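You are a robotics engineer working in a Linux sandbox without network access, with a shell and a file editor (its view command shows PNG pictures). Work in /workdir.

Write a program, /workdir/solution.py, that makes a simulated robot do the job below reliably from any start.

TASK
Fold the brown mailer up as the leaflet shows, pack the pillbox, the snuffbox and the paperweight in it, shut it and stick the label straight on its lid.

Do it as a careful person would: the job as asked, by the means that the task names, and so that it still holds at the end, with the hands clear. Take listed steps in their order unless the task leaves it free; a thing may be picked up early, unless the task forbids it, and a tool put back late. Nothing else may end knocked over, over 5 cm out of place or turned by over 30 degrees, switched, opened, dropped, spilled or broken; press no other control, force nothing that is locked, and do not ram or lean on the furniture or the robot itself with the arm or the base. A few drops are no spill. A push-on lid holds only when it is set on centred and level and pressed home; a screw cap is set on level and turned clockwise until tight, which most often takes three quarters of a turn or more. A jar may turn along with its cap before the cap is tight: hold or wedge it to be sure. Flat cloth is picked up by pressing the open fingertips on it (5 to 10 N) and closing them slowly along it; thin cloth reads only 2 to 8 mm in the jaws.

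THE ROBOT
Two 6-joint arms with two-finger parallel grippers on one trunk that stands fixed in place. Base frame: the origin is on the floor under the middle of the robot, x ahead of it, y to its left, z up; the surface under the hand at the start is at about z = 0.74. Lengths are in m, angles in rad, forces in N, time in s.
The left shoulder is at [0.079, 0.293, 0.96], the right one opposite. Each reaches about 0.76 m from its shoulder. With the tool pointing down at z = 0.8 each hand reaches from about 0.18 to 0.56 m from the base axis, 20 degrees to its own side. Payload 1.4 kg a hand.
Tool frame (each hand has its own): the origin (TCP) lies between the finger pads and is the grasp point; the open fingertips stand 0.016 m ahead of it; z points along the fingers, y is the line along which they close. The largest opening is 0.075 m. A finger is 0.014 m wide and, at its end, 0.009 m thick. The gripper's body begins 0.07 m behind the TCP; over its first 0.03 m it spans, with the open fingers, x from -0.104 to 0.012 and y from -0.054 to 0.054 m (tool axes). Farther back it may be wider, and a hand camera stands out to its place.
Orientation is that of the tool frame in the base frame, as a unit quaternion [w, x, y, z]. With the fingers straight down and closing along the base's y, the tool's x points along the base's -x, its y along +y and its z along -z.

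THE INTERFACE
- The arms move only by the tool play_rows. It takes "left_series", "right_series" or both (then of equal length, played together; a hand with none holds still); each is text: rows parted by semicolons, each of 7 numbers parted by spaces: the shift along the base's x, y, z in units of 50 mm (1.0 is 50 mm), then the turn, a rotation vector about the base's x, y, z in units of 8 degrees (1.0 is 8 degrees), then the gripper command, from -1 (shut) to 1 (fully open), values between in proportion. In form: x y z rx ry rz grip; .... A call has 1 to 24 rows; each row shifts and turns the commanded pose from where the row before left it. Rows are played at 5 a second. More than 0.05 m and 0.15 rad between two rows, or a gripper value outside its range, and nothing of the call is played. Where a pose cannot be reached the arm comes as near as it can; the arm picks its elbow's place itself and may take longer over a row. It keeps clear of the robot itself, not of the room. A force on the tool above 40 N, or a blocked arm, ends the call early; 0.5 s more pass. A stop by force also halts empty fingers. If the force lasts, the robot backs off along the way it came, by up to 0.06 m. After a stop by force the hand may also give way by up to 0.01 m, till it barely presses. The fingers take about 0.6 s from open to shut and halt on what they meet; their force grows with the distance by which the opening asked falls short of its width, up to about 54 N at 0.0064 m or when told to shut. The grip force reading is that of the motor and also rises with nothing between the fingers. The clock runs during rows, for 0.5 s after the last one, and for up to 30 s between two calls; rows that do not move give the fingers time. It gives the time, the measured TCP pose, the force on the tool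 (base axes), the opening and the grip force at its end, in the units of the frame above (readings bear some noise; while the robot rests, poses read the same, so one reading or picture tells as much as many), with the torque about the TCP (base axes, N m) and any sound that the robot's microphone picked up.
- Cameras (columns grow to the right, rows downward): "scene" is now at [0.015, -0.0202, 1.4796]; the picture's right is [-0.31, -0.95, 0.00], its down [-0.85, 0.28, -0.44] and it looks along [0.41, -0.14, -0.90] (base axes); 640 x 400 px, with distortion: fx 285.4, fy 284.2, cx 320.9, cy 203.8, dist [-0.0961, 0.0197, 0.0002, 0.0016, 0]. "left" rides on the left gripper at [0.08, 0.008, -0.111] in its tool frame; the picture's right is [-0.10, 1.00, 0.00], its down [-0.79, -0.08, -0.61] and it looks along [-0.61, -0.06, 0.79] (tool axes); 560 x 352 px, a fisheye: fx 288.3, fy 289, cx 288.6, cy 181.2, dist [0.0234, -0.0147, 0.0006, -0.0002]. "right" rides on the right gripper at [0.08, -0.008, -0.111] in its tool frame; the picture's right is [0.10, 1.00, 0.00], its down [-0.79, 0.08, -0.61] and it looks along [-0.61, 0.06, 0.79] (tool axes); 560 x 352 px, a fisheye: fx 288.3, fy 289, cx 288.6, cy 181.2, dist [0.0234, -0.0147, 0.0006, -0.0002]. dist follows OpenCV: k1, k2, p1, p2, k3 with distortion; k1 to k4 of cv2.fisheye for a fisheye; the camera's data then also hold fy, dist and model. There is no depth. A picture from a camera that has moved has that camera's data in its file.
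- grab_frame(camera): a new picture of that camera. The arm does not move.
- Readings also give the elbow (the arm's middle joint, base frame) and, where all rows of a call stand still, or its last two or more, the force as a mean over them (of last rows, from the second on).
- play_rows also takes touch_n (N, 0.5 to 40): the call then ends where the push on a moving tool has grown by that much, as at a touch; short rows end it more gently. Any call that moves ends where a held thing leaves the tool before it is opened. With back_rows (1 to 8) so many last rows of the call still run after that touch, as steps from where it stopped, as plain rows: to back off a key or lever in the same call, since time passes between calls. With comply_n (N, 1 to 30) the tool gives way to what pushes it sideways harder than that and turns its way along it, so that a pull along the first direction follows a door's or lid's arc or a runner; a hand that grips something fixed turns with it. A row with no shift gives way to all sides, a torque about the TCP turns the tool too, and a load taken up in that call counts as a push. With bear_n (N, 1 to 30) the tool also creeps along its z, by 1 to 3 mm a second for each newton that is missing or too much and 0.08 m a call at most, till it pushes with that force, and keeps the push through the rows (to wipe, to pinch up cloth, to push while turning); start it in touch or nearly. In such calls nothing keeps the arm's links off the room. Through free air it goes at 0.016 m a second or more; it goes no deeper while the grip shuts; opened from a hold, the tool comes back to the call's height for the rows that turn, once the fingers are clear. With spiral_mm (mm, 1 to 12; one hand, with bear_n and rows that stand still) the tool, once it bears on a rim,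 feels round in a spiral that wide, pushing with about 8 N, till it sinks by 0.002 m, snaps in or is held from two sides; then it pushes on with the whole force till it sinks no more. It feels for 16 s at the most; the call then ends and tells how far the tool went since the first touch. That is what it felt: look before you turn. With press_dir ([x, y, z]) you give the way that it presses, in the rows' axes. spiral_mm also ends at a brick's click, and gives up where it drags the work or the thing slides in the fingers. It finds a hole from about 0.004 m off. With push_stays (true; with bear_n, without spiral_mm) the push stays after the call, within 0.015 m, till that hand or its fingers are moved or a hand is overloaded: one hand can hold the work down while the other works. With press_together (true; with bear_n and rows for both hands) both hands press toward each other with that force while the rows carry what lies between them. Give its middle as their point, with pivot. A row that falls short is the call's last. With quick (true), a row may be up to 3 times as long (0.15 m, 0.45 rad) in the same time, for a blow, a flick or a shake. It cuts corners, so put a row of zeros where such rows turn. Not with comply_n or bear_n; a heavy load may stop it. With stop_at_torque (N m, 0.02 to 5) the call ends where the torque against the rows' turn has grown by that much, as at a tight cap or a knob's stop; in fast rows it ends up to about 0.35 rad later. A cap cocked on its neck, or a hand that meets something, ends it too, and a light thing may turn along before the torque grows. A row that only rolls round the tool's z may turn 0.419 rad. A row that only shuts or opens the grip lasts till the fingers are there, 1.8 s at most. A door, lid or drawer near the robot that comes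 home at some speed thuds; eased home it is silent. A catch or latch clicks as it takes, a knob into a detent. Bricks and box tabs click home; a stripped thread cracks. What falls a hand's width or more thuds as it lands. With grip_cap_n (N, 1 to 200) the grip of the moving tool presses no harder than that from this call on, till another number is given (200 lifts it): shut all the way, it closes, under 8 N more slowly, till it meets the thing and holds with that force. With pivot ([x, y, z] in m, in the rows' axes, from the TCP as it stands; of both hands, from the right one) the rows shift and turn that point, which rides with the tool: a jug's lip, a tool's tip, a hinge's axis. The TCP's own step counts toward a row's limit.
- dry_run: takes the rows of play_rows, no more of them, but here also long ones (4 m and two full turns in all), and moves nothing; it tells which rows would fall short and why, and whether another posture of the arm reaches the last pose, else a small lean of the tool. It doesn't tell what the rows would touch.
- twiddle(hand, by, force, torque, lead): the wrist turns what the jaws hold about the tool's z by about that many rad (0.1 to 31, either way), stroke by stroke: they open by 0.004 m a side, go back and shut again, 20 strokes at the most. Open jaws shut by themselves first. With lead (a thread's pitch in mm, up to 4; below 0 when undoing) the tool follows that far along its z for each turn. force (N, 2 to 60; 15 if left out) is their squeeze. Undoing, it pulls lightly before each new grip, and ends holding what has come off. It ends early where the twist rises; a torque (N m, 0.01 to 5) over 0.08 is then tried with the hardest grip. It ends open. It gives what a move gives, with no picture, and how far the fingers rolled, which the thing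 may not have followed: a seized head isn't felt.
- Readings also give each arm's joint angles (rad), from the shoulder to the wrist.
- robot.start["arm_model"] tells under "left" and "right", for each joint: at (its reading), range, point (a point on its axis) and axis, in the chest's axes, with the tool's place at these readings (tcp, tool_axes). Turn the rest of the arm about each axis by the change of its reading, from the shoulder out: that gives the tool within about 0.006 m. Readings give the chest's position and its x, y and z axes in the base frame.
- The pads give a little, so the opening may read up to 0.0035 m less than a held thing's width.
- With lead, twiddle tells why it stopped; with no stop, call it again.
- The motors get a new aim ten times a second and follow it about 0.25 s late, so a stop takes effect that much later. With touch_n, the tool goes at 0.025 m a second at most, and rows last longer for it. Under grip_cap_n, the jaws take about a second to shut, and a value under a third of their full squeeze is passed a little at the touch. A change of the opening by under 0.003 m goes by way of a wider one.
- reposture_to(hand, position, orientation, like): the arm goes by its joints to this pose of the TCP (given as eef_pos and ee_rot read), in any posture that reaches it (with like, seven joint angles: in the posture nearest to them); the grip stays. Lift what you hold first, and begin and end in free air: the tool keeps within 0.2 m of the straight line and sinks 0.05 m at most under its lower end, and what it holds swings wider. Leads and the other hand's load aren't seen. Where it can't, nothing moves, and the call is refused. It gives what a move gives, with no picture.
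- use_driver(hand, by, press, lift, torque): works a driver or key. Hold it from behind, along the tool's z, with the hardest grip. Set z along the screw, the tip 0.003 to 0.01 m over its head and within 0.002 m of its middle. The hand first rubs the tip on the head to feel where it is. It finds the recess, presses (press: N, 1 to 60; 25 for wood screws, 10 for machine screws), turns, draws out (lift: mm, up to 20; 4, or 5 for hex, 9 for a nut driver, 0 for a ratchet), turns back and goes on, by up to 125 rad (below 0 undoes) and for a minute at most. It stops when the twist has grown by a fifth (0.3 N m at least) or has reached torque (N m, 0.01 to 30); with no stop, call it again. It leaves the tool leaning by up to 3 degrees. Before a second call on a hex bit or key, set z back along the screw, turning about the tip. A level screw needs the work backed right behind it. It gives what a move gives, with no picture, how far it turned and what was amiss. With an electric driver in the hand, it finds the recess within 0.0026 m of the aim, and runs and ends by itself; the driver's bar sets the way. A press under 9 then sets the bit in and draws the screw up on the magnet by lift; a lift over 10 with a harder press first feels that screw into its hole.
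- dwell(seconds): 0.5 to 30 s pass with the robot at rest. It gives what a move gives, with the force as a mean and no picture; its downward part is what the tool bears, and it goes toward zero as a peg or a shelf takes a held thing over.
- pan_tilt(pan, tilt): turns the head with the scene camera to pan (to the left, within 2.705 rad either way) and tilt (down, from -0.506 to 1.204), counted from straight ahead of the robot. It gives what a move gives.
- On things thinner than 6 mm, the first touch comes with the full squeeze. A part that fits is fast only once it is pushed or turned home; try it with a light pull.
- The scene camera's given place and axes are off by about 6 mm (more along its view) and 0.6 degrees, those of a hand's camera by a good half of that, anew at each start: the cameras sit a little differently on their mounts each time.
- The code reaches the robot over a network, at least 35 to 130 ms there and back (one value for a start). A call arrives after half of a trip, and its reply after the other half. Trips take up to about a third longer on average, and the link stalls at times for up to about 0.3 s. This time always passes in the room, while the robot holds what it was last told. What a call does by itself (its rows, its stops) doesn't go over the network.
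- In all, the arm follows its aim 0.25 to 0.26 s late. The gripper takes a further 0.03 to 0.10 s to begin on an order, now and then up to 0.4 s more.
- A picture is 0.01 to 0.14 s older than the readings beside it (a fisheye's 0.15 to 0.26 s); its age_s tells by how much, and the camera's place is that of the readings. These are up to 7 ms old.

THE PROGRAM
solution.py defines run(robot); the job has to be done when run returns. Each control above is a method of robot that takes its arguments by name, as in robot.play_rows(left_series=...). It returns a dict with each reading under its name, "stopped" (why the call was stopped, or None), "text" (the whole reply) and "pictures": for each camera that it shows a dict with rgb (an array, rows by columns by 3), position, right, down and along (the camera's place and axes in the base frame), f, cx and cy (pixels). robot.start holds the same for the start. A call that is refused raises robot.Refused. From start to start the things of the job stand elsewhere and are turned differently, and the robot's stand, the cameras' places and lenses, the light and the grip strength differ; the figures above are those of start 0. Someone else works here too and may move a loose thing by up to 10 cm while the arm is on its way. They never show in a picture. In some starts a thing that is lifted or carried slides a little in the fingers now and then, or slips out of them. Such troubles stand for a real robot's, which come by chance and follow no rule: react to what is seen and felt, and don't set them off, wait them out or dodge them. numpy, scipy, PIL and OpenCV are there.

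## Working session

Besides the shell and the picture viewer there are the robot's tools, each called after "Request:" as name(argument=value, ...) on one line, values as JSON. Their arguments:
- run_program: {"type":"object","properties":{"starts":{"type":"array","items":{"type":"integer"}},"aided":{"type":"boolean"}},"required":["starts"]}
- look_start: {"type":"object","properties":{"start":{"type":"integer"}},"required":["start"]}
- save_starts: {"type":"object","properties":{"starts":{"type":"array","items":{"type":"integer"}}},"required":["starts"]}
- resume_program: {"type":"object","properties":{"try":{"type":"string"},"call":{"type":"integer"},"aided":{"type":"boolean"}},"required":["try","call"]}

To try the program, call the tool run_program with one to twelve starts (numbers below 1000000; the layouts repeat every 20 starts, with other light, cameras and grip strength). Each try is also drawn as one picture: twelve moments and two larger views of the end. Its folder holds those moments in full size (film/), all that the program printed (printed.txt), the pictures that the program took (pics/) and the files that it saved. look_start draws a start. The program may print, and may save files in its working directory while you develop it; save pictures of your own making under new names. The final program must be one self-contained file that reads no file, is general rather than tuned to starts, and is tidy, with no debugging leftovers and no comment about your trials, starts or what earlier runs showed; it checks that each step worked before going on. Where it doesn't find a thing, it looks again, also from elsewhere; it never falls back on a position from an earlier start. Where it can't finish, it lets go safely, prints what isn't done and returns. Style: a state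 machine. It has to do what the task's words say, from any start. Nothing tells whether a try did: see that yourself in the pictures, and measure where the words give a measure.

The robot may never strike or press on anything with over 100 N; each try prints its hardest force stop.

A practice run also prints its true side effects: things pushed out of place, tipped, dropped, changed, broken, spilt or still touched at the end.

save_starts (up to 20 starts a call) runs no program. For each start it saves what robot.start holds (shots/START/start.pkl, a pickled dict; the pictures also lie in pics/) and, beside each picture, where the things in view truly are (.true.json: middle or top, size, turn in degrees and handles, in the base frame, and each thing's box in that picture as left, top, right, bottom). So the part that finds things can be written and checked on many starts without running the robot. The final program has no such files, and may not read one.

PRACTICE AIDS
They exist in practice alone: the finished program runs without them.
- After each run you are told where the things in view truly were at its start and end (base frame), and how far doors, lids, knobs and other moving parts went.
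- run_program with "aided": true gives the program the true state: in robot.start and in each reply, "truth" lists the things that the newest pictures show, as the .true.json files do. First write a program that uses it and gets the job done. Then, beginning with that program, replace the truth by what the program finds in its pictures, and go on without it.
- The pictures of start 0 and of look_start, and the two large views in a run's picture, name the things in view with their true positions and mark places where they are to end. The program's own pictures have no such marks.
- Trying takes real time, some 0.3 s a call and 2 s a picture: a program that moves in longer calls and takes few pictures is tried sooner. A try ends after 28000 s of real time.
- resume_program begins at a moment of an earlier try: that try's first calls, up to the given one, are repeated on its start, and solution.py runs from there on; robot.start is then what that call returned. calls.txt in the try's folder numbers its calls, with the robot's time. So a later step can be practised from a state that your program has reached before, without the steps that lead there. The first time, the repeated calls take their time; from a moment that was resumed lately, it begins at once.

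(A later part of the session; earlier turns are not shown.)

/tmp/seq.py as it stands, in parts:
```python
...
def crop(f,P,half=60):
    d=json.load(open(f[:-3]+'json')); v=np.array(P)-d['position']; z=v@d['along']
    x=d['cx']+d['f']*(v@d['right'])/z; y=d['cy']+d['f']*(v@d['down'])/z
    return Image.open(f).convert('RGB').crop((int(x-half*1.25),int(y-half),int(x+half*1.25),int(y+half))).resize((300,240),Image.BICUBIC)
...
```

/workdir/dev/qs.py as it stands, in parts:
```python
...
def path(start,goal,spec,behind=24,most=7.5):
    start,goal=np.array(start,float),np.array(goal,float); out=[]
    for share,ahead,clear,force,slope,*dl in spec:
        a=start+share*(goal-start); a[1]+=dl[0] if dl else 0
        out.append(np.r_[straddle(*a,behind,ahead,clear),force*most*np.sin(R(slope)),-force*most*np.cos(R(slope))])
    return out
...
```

View /tmp/seq.png

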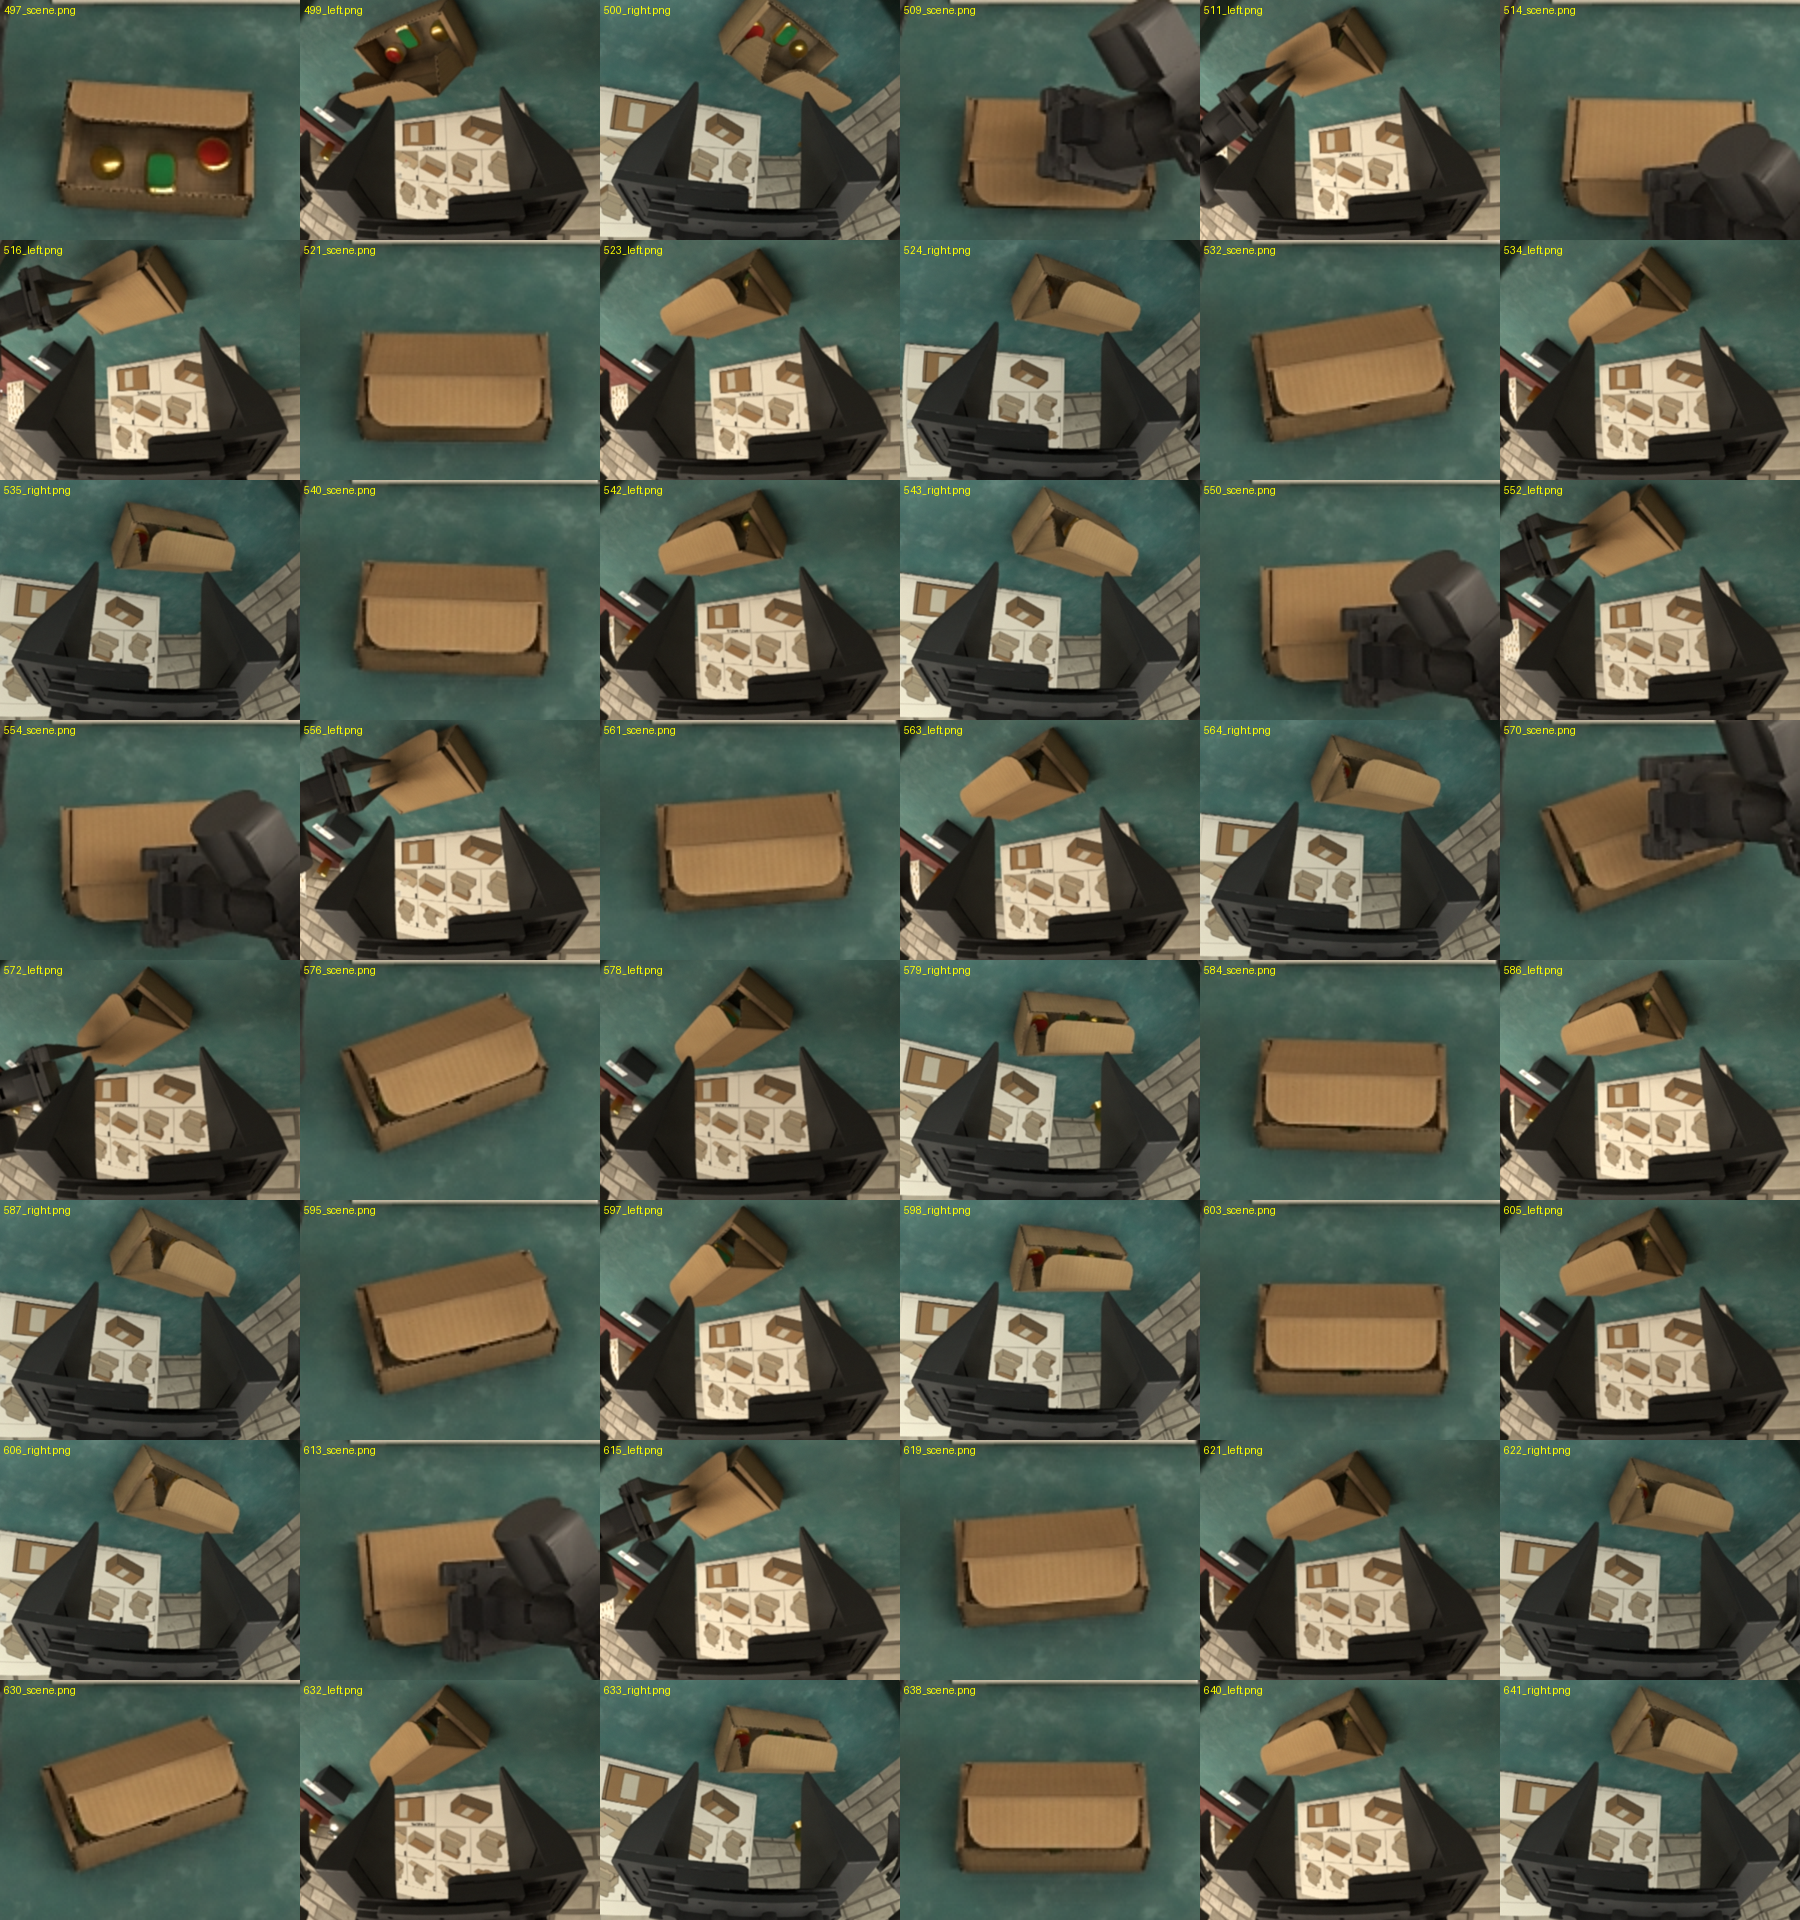

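```bash
cd /workdir; cat src/j_zeyes.py | sed -n 1,200p; cat dev/harness.py | head -150; cat dev/x1.py | head -80
```

```text
# ------------------------------------------------------------------ looking

def watch_pose(box, hand):
    """A pose from which a hand's camera has the whole mailer in view."""
    level = Pose.level(max(box.p[0], 0.345), box.p[1], np.clip(box.yaw, -8, 8))
    return Side(level, hand).pose((-70, 160, 220), (25, -8, 22))


THING_AREA, LABEL_AREA = ((0.44, 0.2), (0.29, 0.42)), ((0.38, -0.38), (0.22, 0.24))


class Eyes:
    """Finds the things of the job in the cameras' pictures."""

    def __init__(self, rig):
        self.rig, self.views = rig, []

    def find_blank(self, attempt):
        """The flat blank's pose by the scene camera, which is set right by it."""
        rig = self.rig
        rig.robot.pan_tilt(pan=(0, -0.25, 0.25, 0)[attempt % 4 - 1], tilt=1.12)
        view = rig.look('scene')
        blank = search_blank(view, Pose.level(0.32, 0, 0), 0.27, np.arange(-48, 49, 4))
        for reaches in ((12, 8, 5, 3), (4, 3, 3)):
            camera, _ = camera_from_blank(view, blank, view.pose, reaches, (0.02, 0.03))
            if camera is None:
                return None
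            seen = view.pose * camera.inverse() * blank
            blank = Pose.level(*view.on_level(view.project(seen.p)[None], TABLE_Z)[0, :2], seen.yaw)
        camera, _ = camera_from_blank(view, blank, view.pose, (4, 3, 3), (0.006, 0.01))
        if camera is None:
            return None
        rig.scene_error = rig.scene_error * view.pose.inverse() * camera
        return blank

    def watch(self, box):
        """Pictures of the mailer from both hands and the head."""
        rig = self.rig
        rig.fly({hand: watch_pose(box, hand) for hand in HANDS}, OPENING)
        return [rig.look('scene'), rig.look('left', steady=True), rig.look('right')]

    def survey(self, mailer, expected, fixed):
        """The mailer as it is now. If it isn't seen where it should be, it is sought all over the table."""
        for attempt in range(3):
            self.views = self.watch(mailer.pose)
            seen, support = fit_mailer(self.views, mailer, expected, fixed)
            if support < 0.8 * WELL_SEEN:
                park(self.rig)
                guess = mailer.folded(expected) if attempt else mailer
                mailer = mailer.placed(search_mailer(self.rig.look('scene'), guess, 0.22, np.arange(-90, 91, 6)).pose)
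            elif attempt or np.linalg.norm(seen.pose.p - mailer.pose.p) < 0.07:
                if is_shut(seen, NEARLY_SHUT):
                    return seen.folded({'lid': 180 - seen['back'] - lid_gape(self.views[1:], seen.pose)})
                return seen
            else:
                mailer, self.rig.card = seen, Shape(seen).points()
        raise Failure('lost sight of the mailer')

    def glance(self, mailer, expected, fixed):
        """The mailer's pose by the head and the left hand while the right hand is at work on it, or None.

        It may have slid to or from the robot; `expected` gives, for a pose, the likely angles of the hinges in work.
        """
        self.rig.fly({'left': watch_pose(mailer.pose, 'left')}, OPENING)
        views, fits = [self.rig.look('scene'), self.rig.look('left', steady=True)], []
        for slid in (0, -12, 12, -24, 24):
            pose = mailer.pose * Pose(slid * MM * EX)
            angles = expected(pose)
            fits.append(Fit(views, Mailer(pose, mailer.angles | angles | fixed)))
            fits[-1].refine((8, 5, 3, 3), [0.3 if name in fixed else 8 if name in angles else 2 for name in NAMES])
        fit = max(fits, key=Fit.total)
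        return fit.mailer.pose if fit.total() > WELL_SEEN else None

    def tour(self, hand, area, z):
        """Views of an area, each with the part to search: first from the head, then also from a hand over it."""
        rig, (middle, reach) = self.rig, area
        park(rig)
        yield rig.look('scene'), middle, reach
        for share in ((0, 0), (-0.3, 0.45), (0.3, 0.3), (0, -0.45)):
            target = middle + np.multiply(share, reach) * (1, SIDE[hand])
            pose = looking_at(hand, np.r_[target, z], 0, 12, 180, 0.34)
            if rig.arms[hand].room(pose) > 0:
                rig.play({hand: rig.swing(hand, pose, OPENING)})
                yield rig.look('scene'), middle, reach
                yield rig.look(hand, steady=True), target, 0.18

    def find_things(self):
        """Where each of the things to pack stands."""
        spots = {}
        for view, around, reach in self.tour('left', THING_AREA, TABLE_Z):
            for name in THINGS.keys() - spots.keys():
                spot, score = find_thing(view, name, around, reach)
                if score > 0.7:
                    spots[name] = spot
            if len(spots) == len(THINGS):
                return {name: spots[name] for name in THINGS}
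        raise Failure('could not find the ' + ' and the '.join(THINGS.keys() - spots.keys()))

    def look_closely(self, name, spot, grasp):
        """A thing's pose from just before the grasp, or None if it isn't there."""
        rig = self.rig
        rig.fly({'left': grasp_pose(spot.p, grasp) * Pose((0, 0, -0.07))}, OPENING)
        view = rig.look('left', steady=True)
        for reach, least in ((0.045, 0.5), (0.12, 0.65)):
            found, score = find_thing(view, name, spot.p[:2], reach)
            if score > least:
                return found
        return None

    def find_label(self):
        """The label's pose on its feeder."""
        for view, around, reach in self.tour('right', LABEL_AREA, LABEL_Z):
            label, score = find_label(view, around, reach)
            if score > 0.7:
                return label
        raise Failure('could not find the label')

    def look_at_label(self, label):
        """The label's pose from close by, or None if it isn't there."""
        rig = self.rig
        rig.play({'right': rig.swing('right', looking_at('right', label.p, label.yaw, 0, 0, 0.19), OPENING)})
        label, score = find_label(rig.look('right', steady=True), label.p[:2], 0.07)
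        return label if score > 0.7 else None

    def label_slip(self, hold):
        """How the label lies in the right hand, against how it should, or None if it isn't there."""
        rig = self.rig
        meant = label_in_hand(rig.tip('right'), hold)
        fits = [fit_label(view, fit_label(view, meant)[0]) for view in (rig.look('scene'), rig.look('left'))]
        label, score = fits[0] if fits[0][1] > 0.4 else max(fits, key=lambda fit: fit[1])
        if score < 0.2:
            return None
        return sure_slip(meant.inverse() * label) if score > 0.4 else Pose()

    def label_on_lid(self, box):
        """The label's pose against its place on the lid by the latest survey, or None if it isn't there."""
        place = label_place(box)
        sightings = [find_label(view, place.p[:2], 0.07, place.p[2]) for view in self.views]
        label, score = max(sightings, key=lambda found: min(found[1], 0.8))
        return place.inverse() * label if score > 0.6 else None


# ---- DEV HARNESS
import pickle, os, time, traceback, inspect, sys, types
np.set_printoptions(linewidth=200, suppress=True, precision=1)
TRUE_NAME={'front':'front wall','back':'back wall','lid':'lid','tuck':'tuck flap'}
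CENTRE={'front':(-78.9,0),'back':(78.9,0),'lid':(156.2,0),'tuck':(230.2,0)}
for _h in HANDS:
    for _a,_b,_c in (('front ear','front ear',(-77.7,117.3)),('back ear','back ear',(77.7,117.3)),('wing','lid wing',(157,106.8)),('outer','outer wall',(0,126)),('top','wall top',(0,156.8)),('inner','inner wall',(0,187))):
        TRUE_NAME[_h+' '+_a]=_h+' '+_b; CENTRE[_h+' '+_a]=(_c[0],_c[1]*SIDE[_h])
CFG=dict(truth=True,stop=None,resume=None,snap=True)
_LOG=[None]
def log(*a):
    if _LOG[0] is None: _LOG[0]=open(CFG.get('log','log.txt'),'w')
    print(*a,file=_LOG[0],flush=True)
SPENT,CALLS=Counter(),Counter()
class Spy:
    def __init__(s, robot, n=0):
        s.r=robot; s.start=robot.start; s.Refused=robot.Refused; s.n=n; s.truth={}; s.now={}; s.clock=0; s.take(robot.start)
    def take(s,r):
        s.clock=r.get('clock',s.clock)
        if r.get('truth'):
            s.now={t['name'].replace('brown mailer ',''):t for t in r['truth']}
            for k in ('brown mailer','label feeder','label','pillbox','snuffbox','paperweight'):
                if k in s.now and k in s.truth and k!='label':
                    d=np.linalg.norm(np.subtract(s.now[k]['centre'],s.truth[k]['centre']))
                    if d>0.02: log('   MOVED',k,'%d mm'%(d*1000),s.now[k]['centre'],s.now[k]['yaw'],s.now[k]['tilt'],'call',s.n)
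            s.truth.update(s.now)
    def __getattr__(s, name):
        def call(**k):
            s.n+=1
            t0=time.time(); r=getattr(s.r,name)(**k); SPENT[name]+=time.time()-t0; CALLS[name]+=1
            if name!='dry_run': s.take(r)
            if name in('play_rows','dwell'):
                ex=[l for l in r['text'].split('\n') if l and not l.startswith(('left_','right_','clock','chest','head','left joints','right joints','stops so far'))]
                if ex or r['stopped']: log('   [call %d]'%s.n,r['stopped'],ex)
            return r
        return call
def _mkpose(p,R): return Pose(p,R)
_m=types.ModuleType('devmod'); _m._mkpose=_mkpose; _mkpose.__module__='devmod'; sys.modules['devmod']=_m
Pose.__reduce__=lambda s:(_mkpose,(s.p,s.R))
def short(n): return ''.join({'right':'R','left':'L','outer':'o','inner':'i','top':'t','front':'F','back':'B','ear':'e','wing':'w'}.get(w,w) for w in n.split())
def fmt_angles(a,hide=()): return ' '.join('%s=%d'%(short(n),round(v)) for n,v in a.items() if abs(v)>=1 and n not in hide)
def true_angles(T): return {n:T[k]['now'] for n,k in TRUE_NAME.items() if k in T}
def true_mailer(T,now=None):
    now=now or T; A=true_angles(T); P=Mailer(Pose(),A).panel_poses()
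    pairs=[(P[n].apply(np.r_[CENTRE[n],1.4]*MM),now[k]['centre']) for n,k in TRUE_NAME.items() if k in now and ('wing' not in n and n not in('lid','tuck') and 'ear' not in n or abs(A.get('back',0))<1)]
    if 'brown mailer' in now: pairs+=[(np.zeros(3),now['brown mailer']['centre'])]*2
    if len(pairs)<3: return None
    a,b=(np.array(x)[:,:2] for x in zip(*pairs)); a0,b0=a-a.mean(0),b-b.mean(0)
    yaw=np.degrees(np.arctan2((a0[:,0]*b0[:,1]-a0[:,1]*b0[:,0]).sum(),(a0*b0).sum()))
    if np.sqrt((a0**2).sum())<0.1 and 'brown mailer' in now: yaw=now['brown mailer']['yaw']+90
    return Mailer(Pose.level(*(b.mean(0)-about(EZ,yaw)[:2,:2]@a.mean(0)),yaw),A)
def fmt_pose(p): return '(%.1f %.1f %.1f)'%(p.p[0]*1000,p.p[1]*1000,p.yaw)
def status(rig,hide=()):
    s=rig.robot; m=true_mailer(s.truth,s.now)
    return fmt_angles(true_angles(s.truth),hide)+(' | '+fmt_pose(m.pose)+(' t%d'%s.now['brown mailer']['tilt'] if s.now.get('brown mailer',{}).get('tilt') else '') if m else '')
def pack_view(v): return dict(rgb=v.rgb,focal=v.focal,centre=v.centre,dist=v.dist,fisheye=v.fisheye,pose=(v.pose.p,v.pose.R),name=v.name)
def unpack_view(d): return View(dict(rgb=d['rgb'],f=d['focal'][0],fy=d['focal'][1],cx=d['centre'][0]+.5,cy=d['centre'][1]+.5,dist=d['dist'],model='fisheye' if d['fisheye'] else ''),Pose(*d['pose']),d['name'])
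JOB=[None]
def snap(rig,views,tag,**kw):
    if CFG['snap']:
        pickle.dump(dict(views=[pack_view(v) for v in views],truth=rig.robot.truth,now=rig.robot.now,off=getattr(JOB[0],'off',Pose()),
        hands={h:(rig.tip(h).p,rig.tip(h).R,rig.opening(h),rig.joints(h)) for h in HANDS},**kw),open('snap_%04d_%s.pkl'%(rig.robot.n,tag),'wb'))
def unsnap(path):
    d=pickle.load(open(path,'rb'))
    if 'views' in d: d['views']=[unpack_view(v) for v in d['views']]
    else: d['views']=[unpack_view(d)]
    return d
def watch_plays(job):
    rig=job.rig; orig=rig.play
    def play(rows,*a,**k):
        ok=orig(rows,*a,**k); f=sys._getframe(1)
        while f.f_code.co_name in('move','grip','stroke','play','approach'): f=f.f_back
        box=job.mailer.pose if job.mailer else Pose()
        log('  %3d %s:%d'%(rig.robot.n,f.f_code.co_name,f.f_lineno-f.f_code.co_firstlineno),'' if ok else 'STOP',
            *['%s%s d%s g%d/%d'%(h[0],Side(box,h).local(rig.tip(h).p).round().astype(int),(Side(box,h).local(rig.aimed(h).p)-Side(box,h).local(rig.tip(h).p)).round().astype(int),rig.opening(h)*1000,rig.reply.get(h+'_grip_force',0)) for h in rows],'|',status(rig,HIDE[0]))
        return ok
    rig.play=play
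HIDE=[()]
_fit_mailer=fit_mailer
def fit_mailer(views,before,expected,fixed):
    t0=time.process_time(); m,q=_fit_mailer(views,before,expected,fixed); job=JOB[0]
    if job:
        s=job.rig.robot; t=true_mailer(s.truth,s.now); bad=''
        if t:
            e=t.pose.step_to(m.pose); bad='err(%.0f %.0f %.1f) '%(e[0]*1000,e[1]*1000,np.degrees(e[5]))
            bad+=' '.join('%s %d/%d'%(short(n),m[n],t[n]) for n in NAMES[1:] if TRUE_NAME[n] in s.now and abs(m[n]-t[n])>(3.5 if n in('front','back','lid') else 7) and n not in fixed and n.split()[-1] not in('top','inner'))
        log('  SEEN q%d %.1fs'%(q,time.process_time()-t0),fmt_angles({n:v for n,v in m.angles.items() if abs(v)>4 and n not in fixed}),fmt_pose(m.pose),bad)
        snap(job.rig,views,'survey',before=(before.pose,before.angles),expected=expected,fixed=fixed)
    return m,q
class LogEyes(Eyes):
    def err(s,name,P,turn=0):
        t=s.rig.robot.truth.get(name)
        return name+' '+('None' if P is None else fmt_pose(P)+(' err %s %d'%(((P.p[:2]-t['centre'][:2])/MM).round(),wrap(P.yaw-t['yaw']-turn,180)) if t else ''))
    def find_blank(s,attempt):
        b=Eyes.find_blank(s,attempt); t=true_mailer(s.rig.robot.truth,s.rig.robot.now); log('  BLANK',b and fmt_pose(b),t and fmt_pose(t.pose)); return b
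    def find_things(s):
        r=Eyes.find_things(s); log('  THINGS',*[s.err(n,P) for n,P in r.items()]); return r
    def look_closely(s,name,spot,grasp):
        r=Eyes.look_closely(s,name,spot,grasp); log('  CLOSE',s.err(name,r),grasp); return r
    def find_label(s):
        r=Eyes.find_label(s); log('  LABEL',s.err('label',r,90)); return r
    def look_at_label(s,label):
        r=Eyes.look_at_label(s,label); log('  LABEL',s.err('label',r,90)); return r
    def label_slip(s,hold):
        r=Eyes.label_slip(s,hold); log('  SLIP',r and fmt_pose(r),hold); return r
    def survey(s,*a):
        r=Eyes.survey(s,*a)
        if is_shut(r,22): log('  GAPE',round(180-r['lid']-r['back']))
        return r
    def glance(s,mailer,expected,fixed):
        V=[]; lk=s.rig.look; s.rig.look=lambda *a,**k:V.append(lk(*a,**k)) or V[-1]
        r=Eyes.glance(s,mailer,expected,fixed); del s.rig.look; t=true_mailer(s.rig.robot.truth,s.rig.robot.now)
        log('  GLANCE',fmt_pose(mailer.pose),'->',r and fmt_pose(r),'true',t and fmt_pose(t.pose)); snap(s.rig,V,'glance',before=(mailer.pose,mailer.angles),expected=expected(r or mailer.pose),fixed=fixed); return r
    def label_on_lid(s,box):
        r=Eyes.label_on_lid(s,box); log('  ONLID',r and fmt_pose(r)); return r
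_feel=feel_lid
def feel_lid(rig,side):
    r=_feel(rig,side)
    if JOB[0]: log('  FELT',np.round(r).astype(int))
    return r
_run=run
def run(robot):
    t0=time.time(); job=JOB[0]=Job(Spy(robot)); rig=job.rig; job.eyes=LogEyes(rig); watch_plays(job); state=job.find_blank
    lg=globals()['let_go']
    def let_go_logged(r): log('LET GO',traceback.format_exc()[-420:]); lg(r)
    globals()['let_go']=let_go_logged
    try:
        while state and state.__name__!=CFG['stop']:
            last=rig.robot.n
            if len(job.locked)==2: HIDE[0]=[n for n in PANELS if 'ear' in n or n.split()[-1] in STRIP]
            nxt=job.step(state)
            if rig.robot.n!=last: log('== %s from call %d t=%d real=%d:'%(state.__name__,last,rig.robot.clock,time.time()-t0),status(rig))
            if state.__name__ in CFG: CFG[state.__name__](job)
            state=nxt
        if 'after' in CFG: CFG['after'](job)
    except Failure as e: print('FAILURE',state.__name__,e); log('FAILURE',e)
    except Exception: print(traceback.format_exc()[-400:]); log(traceback.format_exc())
    print('end t=%d cpu=%d'%(rig.robot.clock,time.process_time()),status(rig,HIDE[0]))
    log('spent',{k:(CALLS[k],round(v)) for k,v in SPENT.items()})
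    log('repeats',{k:v for k,v in job.attempts.items() if v>1})

def after(job):
    rig=job.rig
    if 'label' in rig.robot.truth:
        t=rig.robot.truth['label']; b=true_mailer(rig.robot.truth,rig.robot.now).pose
        log('LABEL AT',(b.local(t['centre'])/MM).round(),round(wrap(t['yaw']+90-b.yaw)),t['tilt'],job.hold)
CFG.update(after=after)
```

```bash
cd /workdir; cat > /tmp/gl.py <<'E'
import sys,glob,json,os,re
import numpy as np
from PIL import Image,ImageDraw
def glances(d):
    fs=sorted(glob.glob(d+'/pics/*.png')); out=[]
    for i,f in enumerate(fs[:-2]):
        if 'scene' in f and 'left' in fs[i+1] and 'scene' in fs[i+2] and i>len(fs)-70: out.append((f,fs[i+1]))
    return out
if __name__=='__main__':
    ds=sys.argv[1:]
    m=Image.new('RGB',(450*4,360*len(ds)))
    for r,d in enumerate(ds):
        g=glances(d); print(d,[os.path.basename(b) for a,b in g])
E
python3 /tmp/gl.py runs/105_start*
```

```text
runs/105_start1032 ['371_left.png', '389_left.png', '411_left.png', '510_left.png', '518_left.png', '560_left.png']
runs/105_start1033 ['378_left.png', '396_left.png', '418_left.png', '494_left.png', '502_left.png', '542_left.png']
runs/105_start1034 ['352_left.png', '370_left.png', '388_left.png', '410_left.png', '495_left.png', '503_left.png', '543_left.png']
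runs/105_start1035 ['384_left.png', '402_left.png', '424_left.png', '510_left.png', '520_left.png', '560_left.png']
runs/105_start1036 ['369_left.png', '387_left.png', '409_left.png', '534_left.png', '541_left.png', '581_left.png']
runs/105_start1037 ['373_left.png', '391_left.png', '413_left.png', '494_left.png', '504_left.png', '540_left.png', '545_left.png', '585_left.png']
runs/105_start1038 ['381_left.png', '399_left.png', '421_left.png', '507_left.png', '559_left.png', '563_left.png', '603_left.png']
runs/105_start1039 ['360_left.png', '378_left.png', '400_left.png', '475_left.png', '483_left.png', '523_left.png']
runs/105_start1040 ['375_left.png', '393_left.png', '415_left.png', '490_left.png', '523_left.png', '527_left.png', '567_left.png']
runs/105_start1041 ['380_left.png', '398_left.png', '420_left.png', '505_left.png', '512_left.png', '560_left.png']
runs/105_start1042 ['412_left.png', '487_left.png', '511_left.png', '516_left.png', '552_left.png', '556_left.png', '572_left.png', '615_left.png']
runs/105_start1043 ['396_left.png', '414_left.png', '436_left.png', '511_left.png', '519_left.png', '559_left.png']
```

```bash
cd /workdir; cat > /tmp/gl2.py <<'E'
import sys,glob,json,os,re
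import numpy as np
from PIL import Image,ImageDraw
L=[(1042,511),(1042,516),(1042,552),(1042,556),(1042,615),(1032,510),(1032,518),(1033,494),(1033,502),(1034,495),(1034,503),(1035,510),(1035,520),(1037,494),(1037,504),(1037,540),(1037,545),(1038,507),(1038,559),(1038,563),(1040,490),(1040,523),(1040,527),(1041,512)]
m=Image.new('RGB',(330*6,300*4))
for k,(s,n) in enumerate(L):
    a=Image.open(f'runs/105_start{s}/pics/{n}_left.png').convert('RGB').crop((130,15,360,215)).resize((330,290),Image.BICUBIC)
    ImageDraw.Draw(a).text((4,4),f'{s} {n}',fill='yellow'); m.paste(a,(k%6*330,k//6*300))
m.save('/tmp/seq.png')
E
python3 /tmp/gl2.py; ls -d runs/103_start* ; for d in runs/103_start*; do echo $d; grep -n -E "FELT|wedge_tuck|lower_lid|close_lid|GLANCE" $d/log.txt | cut -c1-170 | head -24; done | head -150
```

```text
runs/103_start129
runs/103_start149
runs/103_start169
runs/103_start172
runs/103_start181
runs/103_start189
runs/103_start194
runs/103_start196
runs/103_start206
runs/103_start214
runs/103_start221
runs/103_start232
runs/103_start129
418:  442 wedge_tuck:13  r[ 68   6 195] d[ 0 -1  0] g62/0 | F=89 B=85 lid=1 tuck=46 Lw=86 Rw=87 | (400.0 -2.8 0.6)
419:  443 wedge_tuck:14  r[ 43  10 131] d[-17  -5   6] g33/2 | F=89 B=85 lid=5 tuck=133 Lw=86 Rw=87 | (400.2 -2.9 0.4)
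420:  FELT [ -7 132  26  41]
421:  FELT [ -7 132  26  41]
422:  FELT [ -7 132  26  41]
423:  FELT [ -7 132  26  41]
424:  FELT [ -7 132  26  41]
425:  444 lower_lid:17  r[  1  11 108] d[ 6 -6 11] g35/3 | F=89 B=91 lid=26 tuck=136 Lw=86 Rw=87 | (398.3 -4.9 -1.5)
426:  FELT [ 30 130  34  42]
427:  FELT [ 30 130  34  42]
428:  445 lower_lid:17  r[-17  11  85] d[ 2 -6 11] g35/2 | F=89 B=91 lid=50 tuck=136 Lw=88 Rw=88 | (397.9 -5.3 -1.7)
429:  FELT [ 54 127  32  41]
430:  446 close_lid:13  l[-88  96  61] d[ 0 -1  1] g0/39 | F=89 B=91 lid=50 tuck=136 Lw=88 Rw=88 | (397.7 -5.4 -2.1)
433:  FELT [ 54 127  32  40]
434:  FELT [ 47 139  41  50]
435:  FELT [ 59 110  22  34]
436:  FELT [ 38 147  49  61]
437:  FELT [63 88 12 31]
438:  GLANCE (396.1 -0.5 1.1) -> (394.2 -2.5 -1.5) true (397.5 -5.4 -2.0)
439:  FELT [ 53 130  34  42]
440:  FELT [ 53 130  34  42]
441:  451 lower_lid:17  r[-30  11  70] d[-2 -5 -1] g35/3 | F=89 B=91 lid=64 tuck=133 Lw=88 Rw=88 | (392.3 -6.8 -3.9)
442:  FELT [ 68 120  28  36]
445:  FELT [ 67 120  28  36]
runs/103_start149
434:  460 wedge_tuck:13  r[ 69   5 195] d[1 0 0] g61/0 | F=89 B=84 lid=1 tuck=46 Lw=86 Rw=86 | (395.8 -6.4 0.4)
435:  461 wedge_tuck:14  r[ 42   6 134] d[-15  -1   4] g35/0 | F=89 B=84 lid=6 tuck=126 Lw=86 Rw=86 | (395.8 -6.3 0.4)
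436:  FELT [ -7 127  24  41]
437:  FELT [ -7 127  24  41]
438:  FELT [ -7 127  24  41]
439:  FELT [ -7 127  24  41]
440:  FELT [ -7 127  24  41]
441:  462 lower_lid:17  r[ -5  10 105] d[11 -5 15] g35/3 | F=89 B=91 lid=32 tuck=131 Lw=86 Rw=86 | (392.2 -8.4 -0.4)
442:  FELT [ 35 126  32  40]
443:  FELT [ 35 126  32  40]
444:  463 lower_lid:17  r[-24  12  81] d[ 8 -7 15] g35/3 | F=89 B=91 lid=55 tuck=130 Lw=88 Rw=88 | (390.1 -11.3 -2.5)
445:  FELT [ 59 121  28  38]
446:  464 close_lid:13  l[-87  94  62] d[0 1 0] g0/38 | F=89 B=91 lid=56 tuck=130 Lw=88 Rw=88 | (390.0 -11.4 -2.5)
449:  FELT [ 59 120  28  38]
450:  FELT [ 54 134  38  46]
451:  FELT [ 63 101  17  33]
452:  FELT [ 46 144  47  57]
453:  FELT [67 78  7 33]
454:  GLANCE (391.2 0.6 0.7) -> (386.2 -3.3 -1.7) true (390.0 -11.4 -2.5)
455:  FELT [ 57 127  33  41]
456:  FELT [ 57 127  33  41]
457:  469 lower_lid:17  r[-37  14  67] d[ 0 -6  2] g35/0 | F=89 B=91 lid=68 tuck=126 Lw=88 Rw=88 | (384.0 -14.9 -4.3)
458:  FELT [ 71 114  25  34]
461:  FELT [ 71 114  25  34]
runs/103_start169
474:  509 wedge_tuck:13  r[ 69   6 197] d[ 0 -1 -2] g62/0 | F=89 B=84 lid=1 tuck=46 Lw=85 Rw=86 | (399.9 14.0 -0.0)
475:  510 wedge_tuck:14  r[ 42   8 133] d[-15  -3   4] g35/1 | F=89 B=85 lid=6 tuck=126 Lw=85 Rw=86 | (400.0 14.0 -0.0)
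476:  FELT [ -7 127  24  41]
477:  FELT [ -7 127  24  41]
478:  FELT [ -7 127  24  41]
479:  FELT [ -7 127  24  41]
480:  FELT [ -7 127  24  41]
481:  511 lower_lid:17  r[ -3  11 106] d[ 9 -6 13] g35/2 | F=89 B=91 lid=32 tuck=131 Lw=86 Rw=86 | (397.9 11.8 -0.6)
482:  FELT [ 34 128  33  40]
483:  FELT [ 34 128  33  40]
484:  512 lower_lid:17  r[-23  11  86] d[ 7 -6 11] g35/3 | F=89 B=91 lid=52 tuck=130 Lw=88 Rw=88 | (395.6 10.2 -2.1) t1
485:  FELT [ 56 121  26  38]
486:  513 close_lid:13  l[-88  95  61] d[0 0 1] g0/39 | F=89 B=91 lid=52 tuck=130 Lw=88 Rw=88 | (395.6 9.9 -2.7)
489:  FELT [ 56 121  26  38]
490:  FELT [ 50 134  36  46]
491:  FELT [ 60 101  16  33]
492:  FELT [ 42 144  44  56]
493:  FELT [64 79  5 33]
494:  GLANCE (391.5 1.4 -0.0) -> (387.6 -1.1 -2.5) true (395.6 9.7 -2.8)
495:  FELT [ 54 126  29  40]
496:  FELT [ 54 126  29  40]
498:  521 lower_lid:17  r[-35   9  71] d[-1 -3 -1] g34/0 | F=89 B=91 lid=66 tuck=122 Lw=88 Rw=88 | (394.6 9.8 -4.0)
499:  521 lower_lid:17  r[-35   9  71] d[-1 -3 -1] g34/0 | F=89 B=91 lid=66 tuck=122 Lw=88 Rw=88 | (394.6 9.8 -4.0)
500:  FELT [ 68 115  25  34]
runs/103_start172
424:  451 wedge_tuck:13  r[ 72   6 198] d[ 1 -1 -3] g61/0 | F=89 B=83 lid=1 tuck=47 Lw=85 Rw=87 | (397.8 -3.8 1.7)
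425:  452 wedge_tuck:14  r[ 41   9 128] d[-13  -4  10] g33/2 | F=89 B=85 lid=5 tuck=135 Lw=85 Rw=87 | (397.8 -4.1 1.6)
426:  FELT [ -5 134  30  43]
427:  FELT [ -5 134  30  43]
428:  FELT [ -5 134  30  43]
429:  FELT [ -5 134  30  43]
430:  FELT [ -5 134  30  43]
431:  453 lower_lid:17  r[ 10  12 110] d[-3 -7  7] g39/3 | F=89 B=91 lid=14 tuck=132 Lw=85 Rw=87 | (395.6 -5.6 -0.3)
432:  FELT [ 20 132  37  49]
433:  FELT [ 20 132  37  49]
434:  454 lower_lid:17  r[-8 12 92] d[-6 -7  2] g35/7 | F=89 B=91 lid=37 tuck=137 Lw=85 Rw=87 | (394.0 -6.2 -1.2)
435:  FELT [ 44 135  35  46]
436:  455 close_lid:13  l[-88  92  62] d[0 3 0] g0/45 | F=89 B=91 lid=37 tuck=138 Lw=87 Rw=87 | (394.0 -6.4 -1.3)
439:  FELT [ 45 134  35  46]
440:  FELT [ 36 144  43  55]
441:  FELT [ 51 121  26  37]
442:  FELT [ 25 151  49  65]
443:  FELT [ 56 102  17  32]
444:  GLANCE (396.3 -0.1 1.6) -> (393.0 -1.4 -0.9) true (393.9 -6.4 -1.4)
445:  FELT [ 42 138  38  49]
446:  FELT [ 42 138  38  49]
448:  463 lower_lid:17  r[-20  10  76] d[-10  -5  -9] g35/5 | F=89 B=91 lid=52 tuck=138 Lw=88 Rw=88 | (390.0 -5.8 -3.0)
449:  463 lower_lid:17  r[-20  10  76] d[-10  -5  -9] g35/5 | F=89 B=91 lid=52 tuck=138 Lw=88 Rw=88 | (390.0 -5.8 -3.0)
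450:  FELT [ 59 134  35  45]
runs/103_start181
415:  441 wedge_tuck:13  r[ 70   4 194] d[1 1 1] g61/0 | F=90 B=84 lid=1 tuck=46 Lw=85 Rw=86 | (388.7 2.6 0.9)
416:  442 wedge_tuck:14  r[ 40   8 129] d[-12  -3   9] g35/3 | F=90 B=86 lid=5 tuck=132 Lw=85 Rw=86 | (388.2 2.3 0.7)
417:  FELT [ -6 130  29  43]
418:  FELT [ -6 130  29  43]
419:  FELT [ -6 130  29  43]
420:  FELT [ -6 130  29  43]
421:  FELT [ -6 130  29  43]
422:  443 lower_lid:17  r[  2   7 109] d[ 5 -2  8] g34/3 | F=90 B=91 lid=28 tuck=134 Lw=85 Rw=86 | (388.3 2.4 0.8)
423:  FELT [ 29 129  34  40]
424:  FELT [ 29 129  34  40]
425:  444 lower_lid:17  r[-17   7  84] d[ 3 -2 10] g34/4 | F=90 B=91 lid=52 tuck=134 Lw=88 Rw=88 | (388.0 2.1 0.6)
426:  FELT [ 54 128  33  40]
427:  445 close_lid:13  l[-88  93  61] d[0 2 1] g0/38 | F=90 B=91 lid=52 tuck=134 Lw=88 Rw=88 | (388.0 2.1 0.6)
430:  FELT [ 55 127  33  39]
431:  FELT [ 48 139  42  49]
432:  FELT [ 60 110  23  32]
433:  FELT [ 39 147  51  60]
434:  FELT [64 87 12 30]
435:  GLANCE (392.1 -0.7 1.1) -> (391.0 -0.1 0.8) true (387.8 2.3 0.6)
436:  FELT [ 54 129  34  40]
437:  FELT [ 54 129  34  40]
438:  450 lower_lid:17  r[-25   7  69] d[-4 -3 -1] g34/2 | F=90 B=91 lid=66 tuck=133 Lw=88 Rw=88 | (386.4 1.8 0.3)
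439:  FELT [ 68 125  31  37]
442:  FELT [ 68 125  31  37]
runs/103_start189
427:  450 wedge_tuck:13  r[ 68   5 195] d[0 0 0] g61/0 | F=89 B=85 lid=1 tuck=46 Lw=86 Rw=87 | (389.0 -1.4 0.6)
428:  451 wedge_tuck:14  r[ 41   5 132] d[-14   0   6] g35/1 | F=89 B=85 lid=5 tuck=130 Lw=86 Rw=87 | (389.0 -1.4 0.6)
429:  FELT [ -6 128  26  42]
430:  FELT [ -6 128  26  42]
431:  FELT [ -6 128  26  42]
432:  FELT [ -6 128  26  42]
433:  FELT [ -6 128  26  42]
434:  452 lower_lid:17  r[ -2  10 106] d[ 8 -5 12] g35/2 | F=89 B=91 lid=28 tuck=135 Lw=86 Rw=87 | (386.3 -4.6 -2.1)
435:  FELT [ 33 128  34  40]
436:  FELT [ 33 128  34  40]
437:  453 lower_lid:17  r[-21  10  85] d[ 5 -5 10] g35/3 | F=89 B=91 lid=50 tuck=134 Lw=88 Rw=88 | (384.9 -5.3 -2.9) t1
438:  FELT [ 55 124  29  39]
439:  454 close_lid:13  l[-87  94  62] d[-1  1  0] g0/35 | F=89 B=91 lid=50 tuck=134 Lw=88 Rw=88 | (384.9 -6.0 -3.6)
442:  FELT [ 55 123  29  39]
443:  FELT [ 49 136  38  48]
444:  FELT [ 60 105  19  33]
445:  FELT [ 41 145  47  58]
446:  FELT [64 83  8 32]
447:  GLANCE (395.0 -0.8 0.4) -> (391.5 -5.0 -3.8) true (384.9 -5.9 -3.6)
448:  FELT [ 53 128  32  41]
449:  FELT [ 53 128  32  41]
450:  459 lower_lid:17  r[-34  10  66] d[ 0 -3  3] g35/2 | F=89 B=91 lid=68 tuck=129 Lw=88 Rw=88 | (380.1 -7.8 -5.3)
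451:  FELT [ 71 115  27  34]
454:  FELT [ 71 115  27  34]
```

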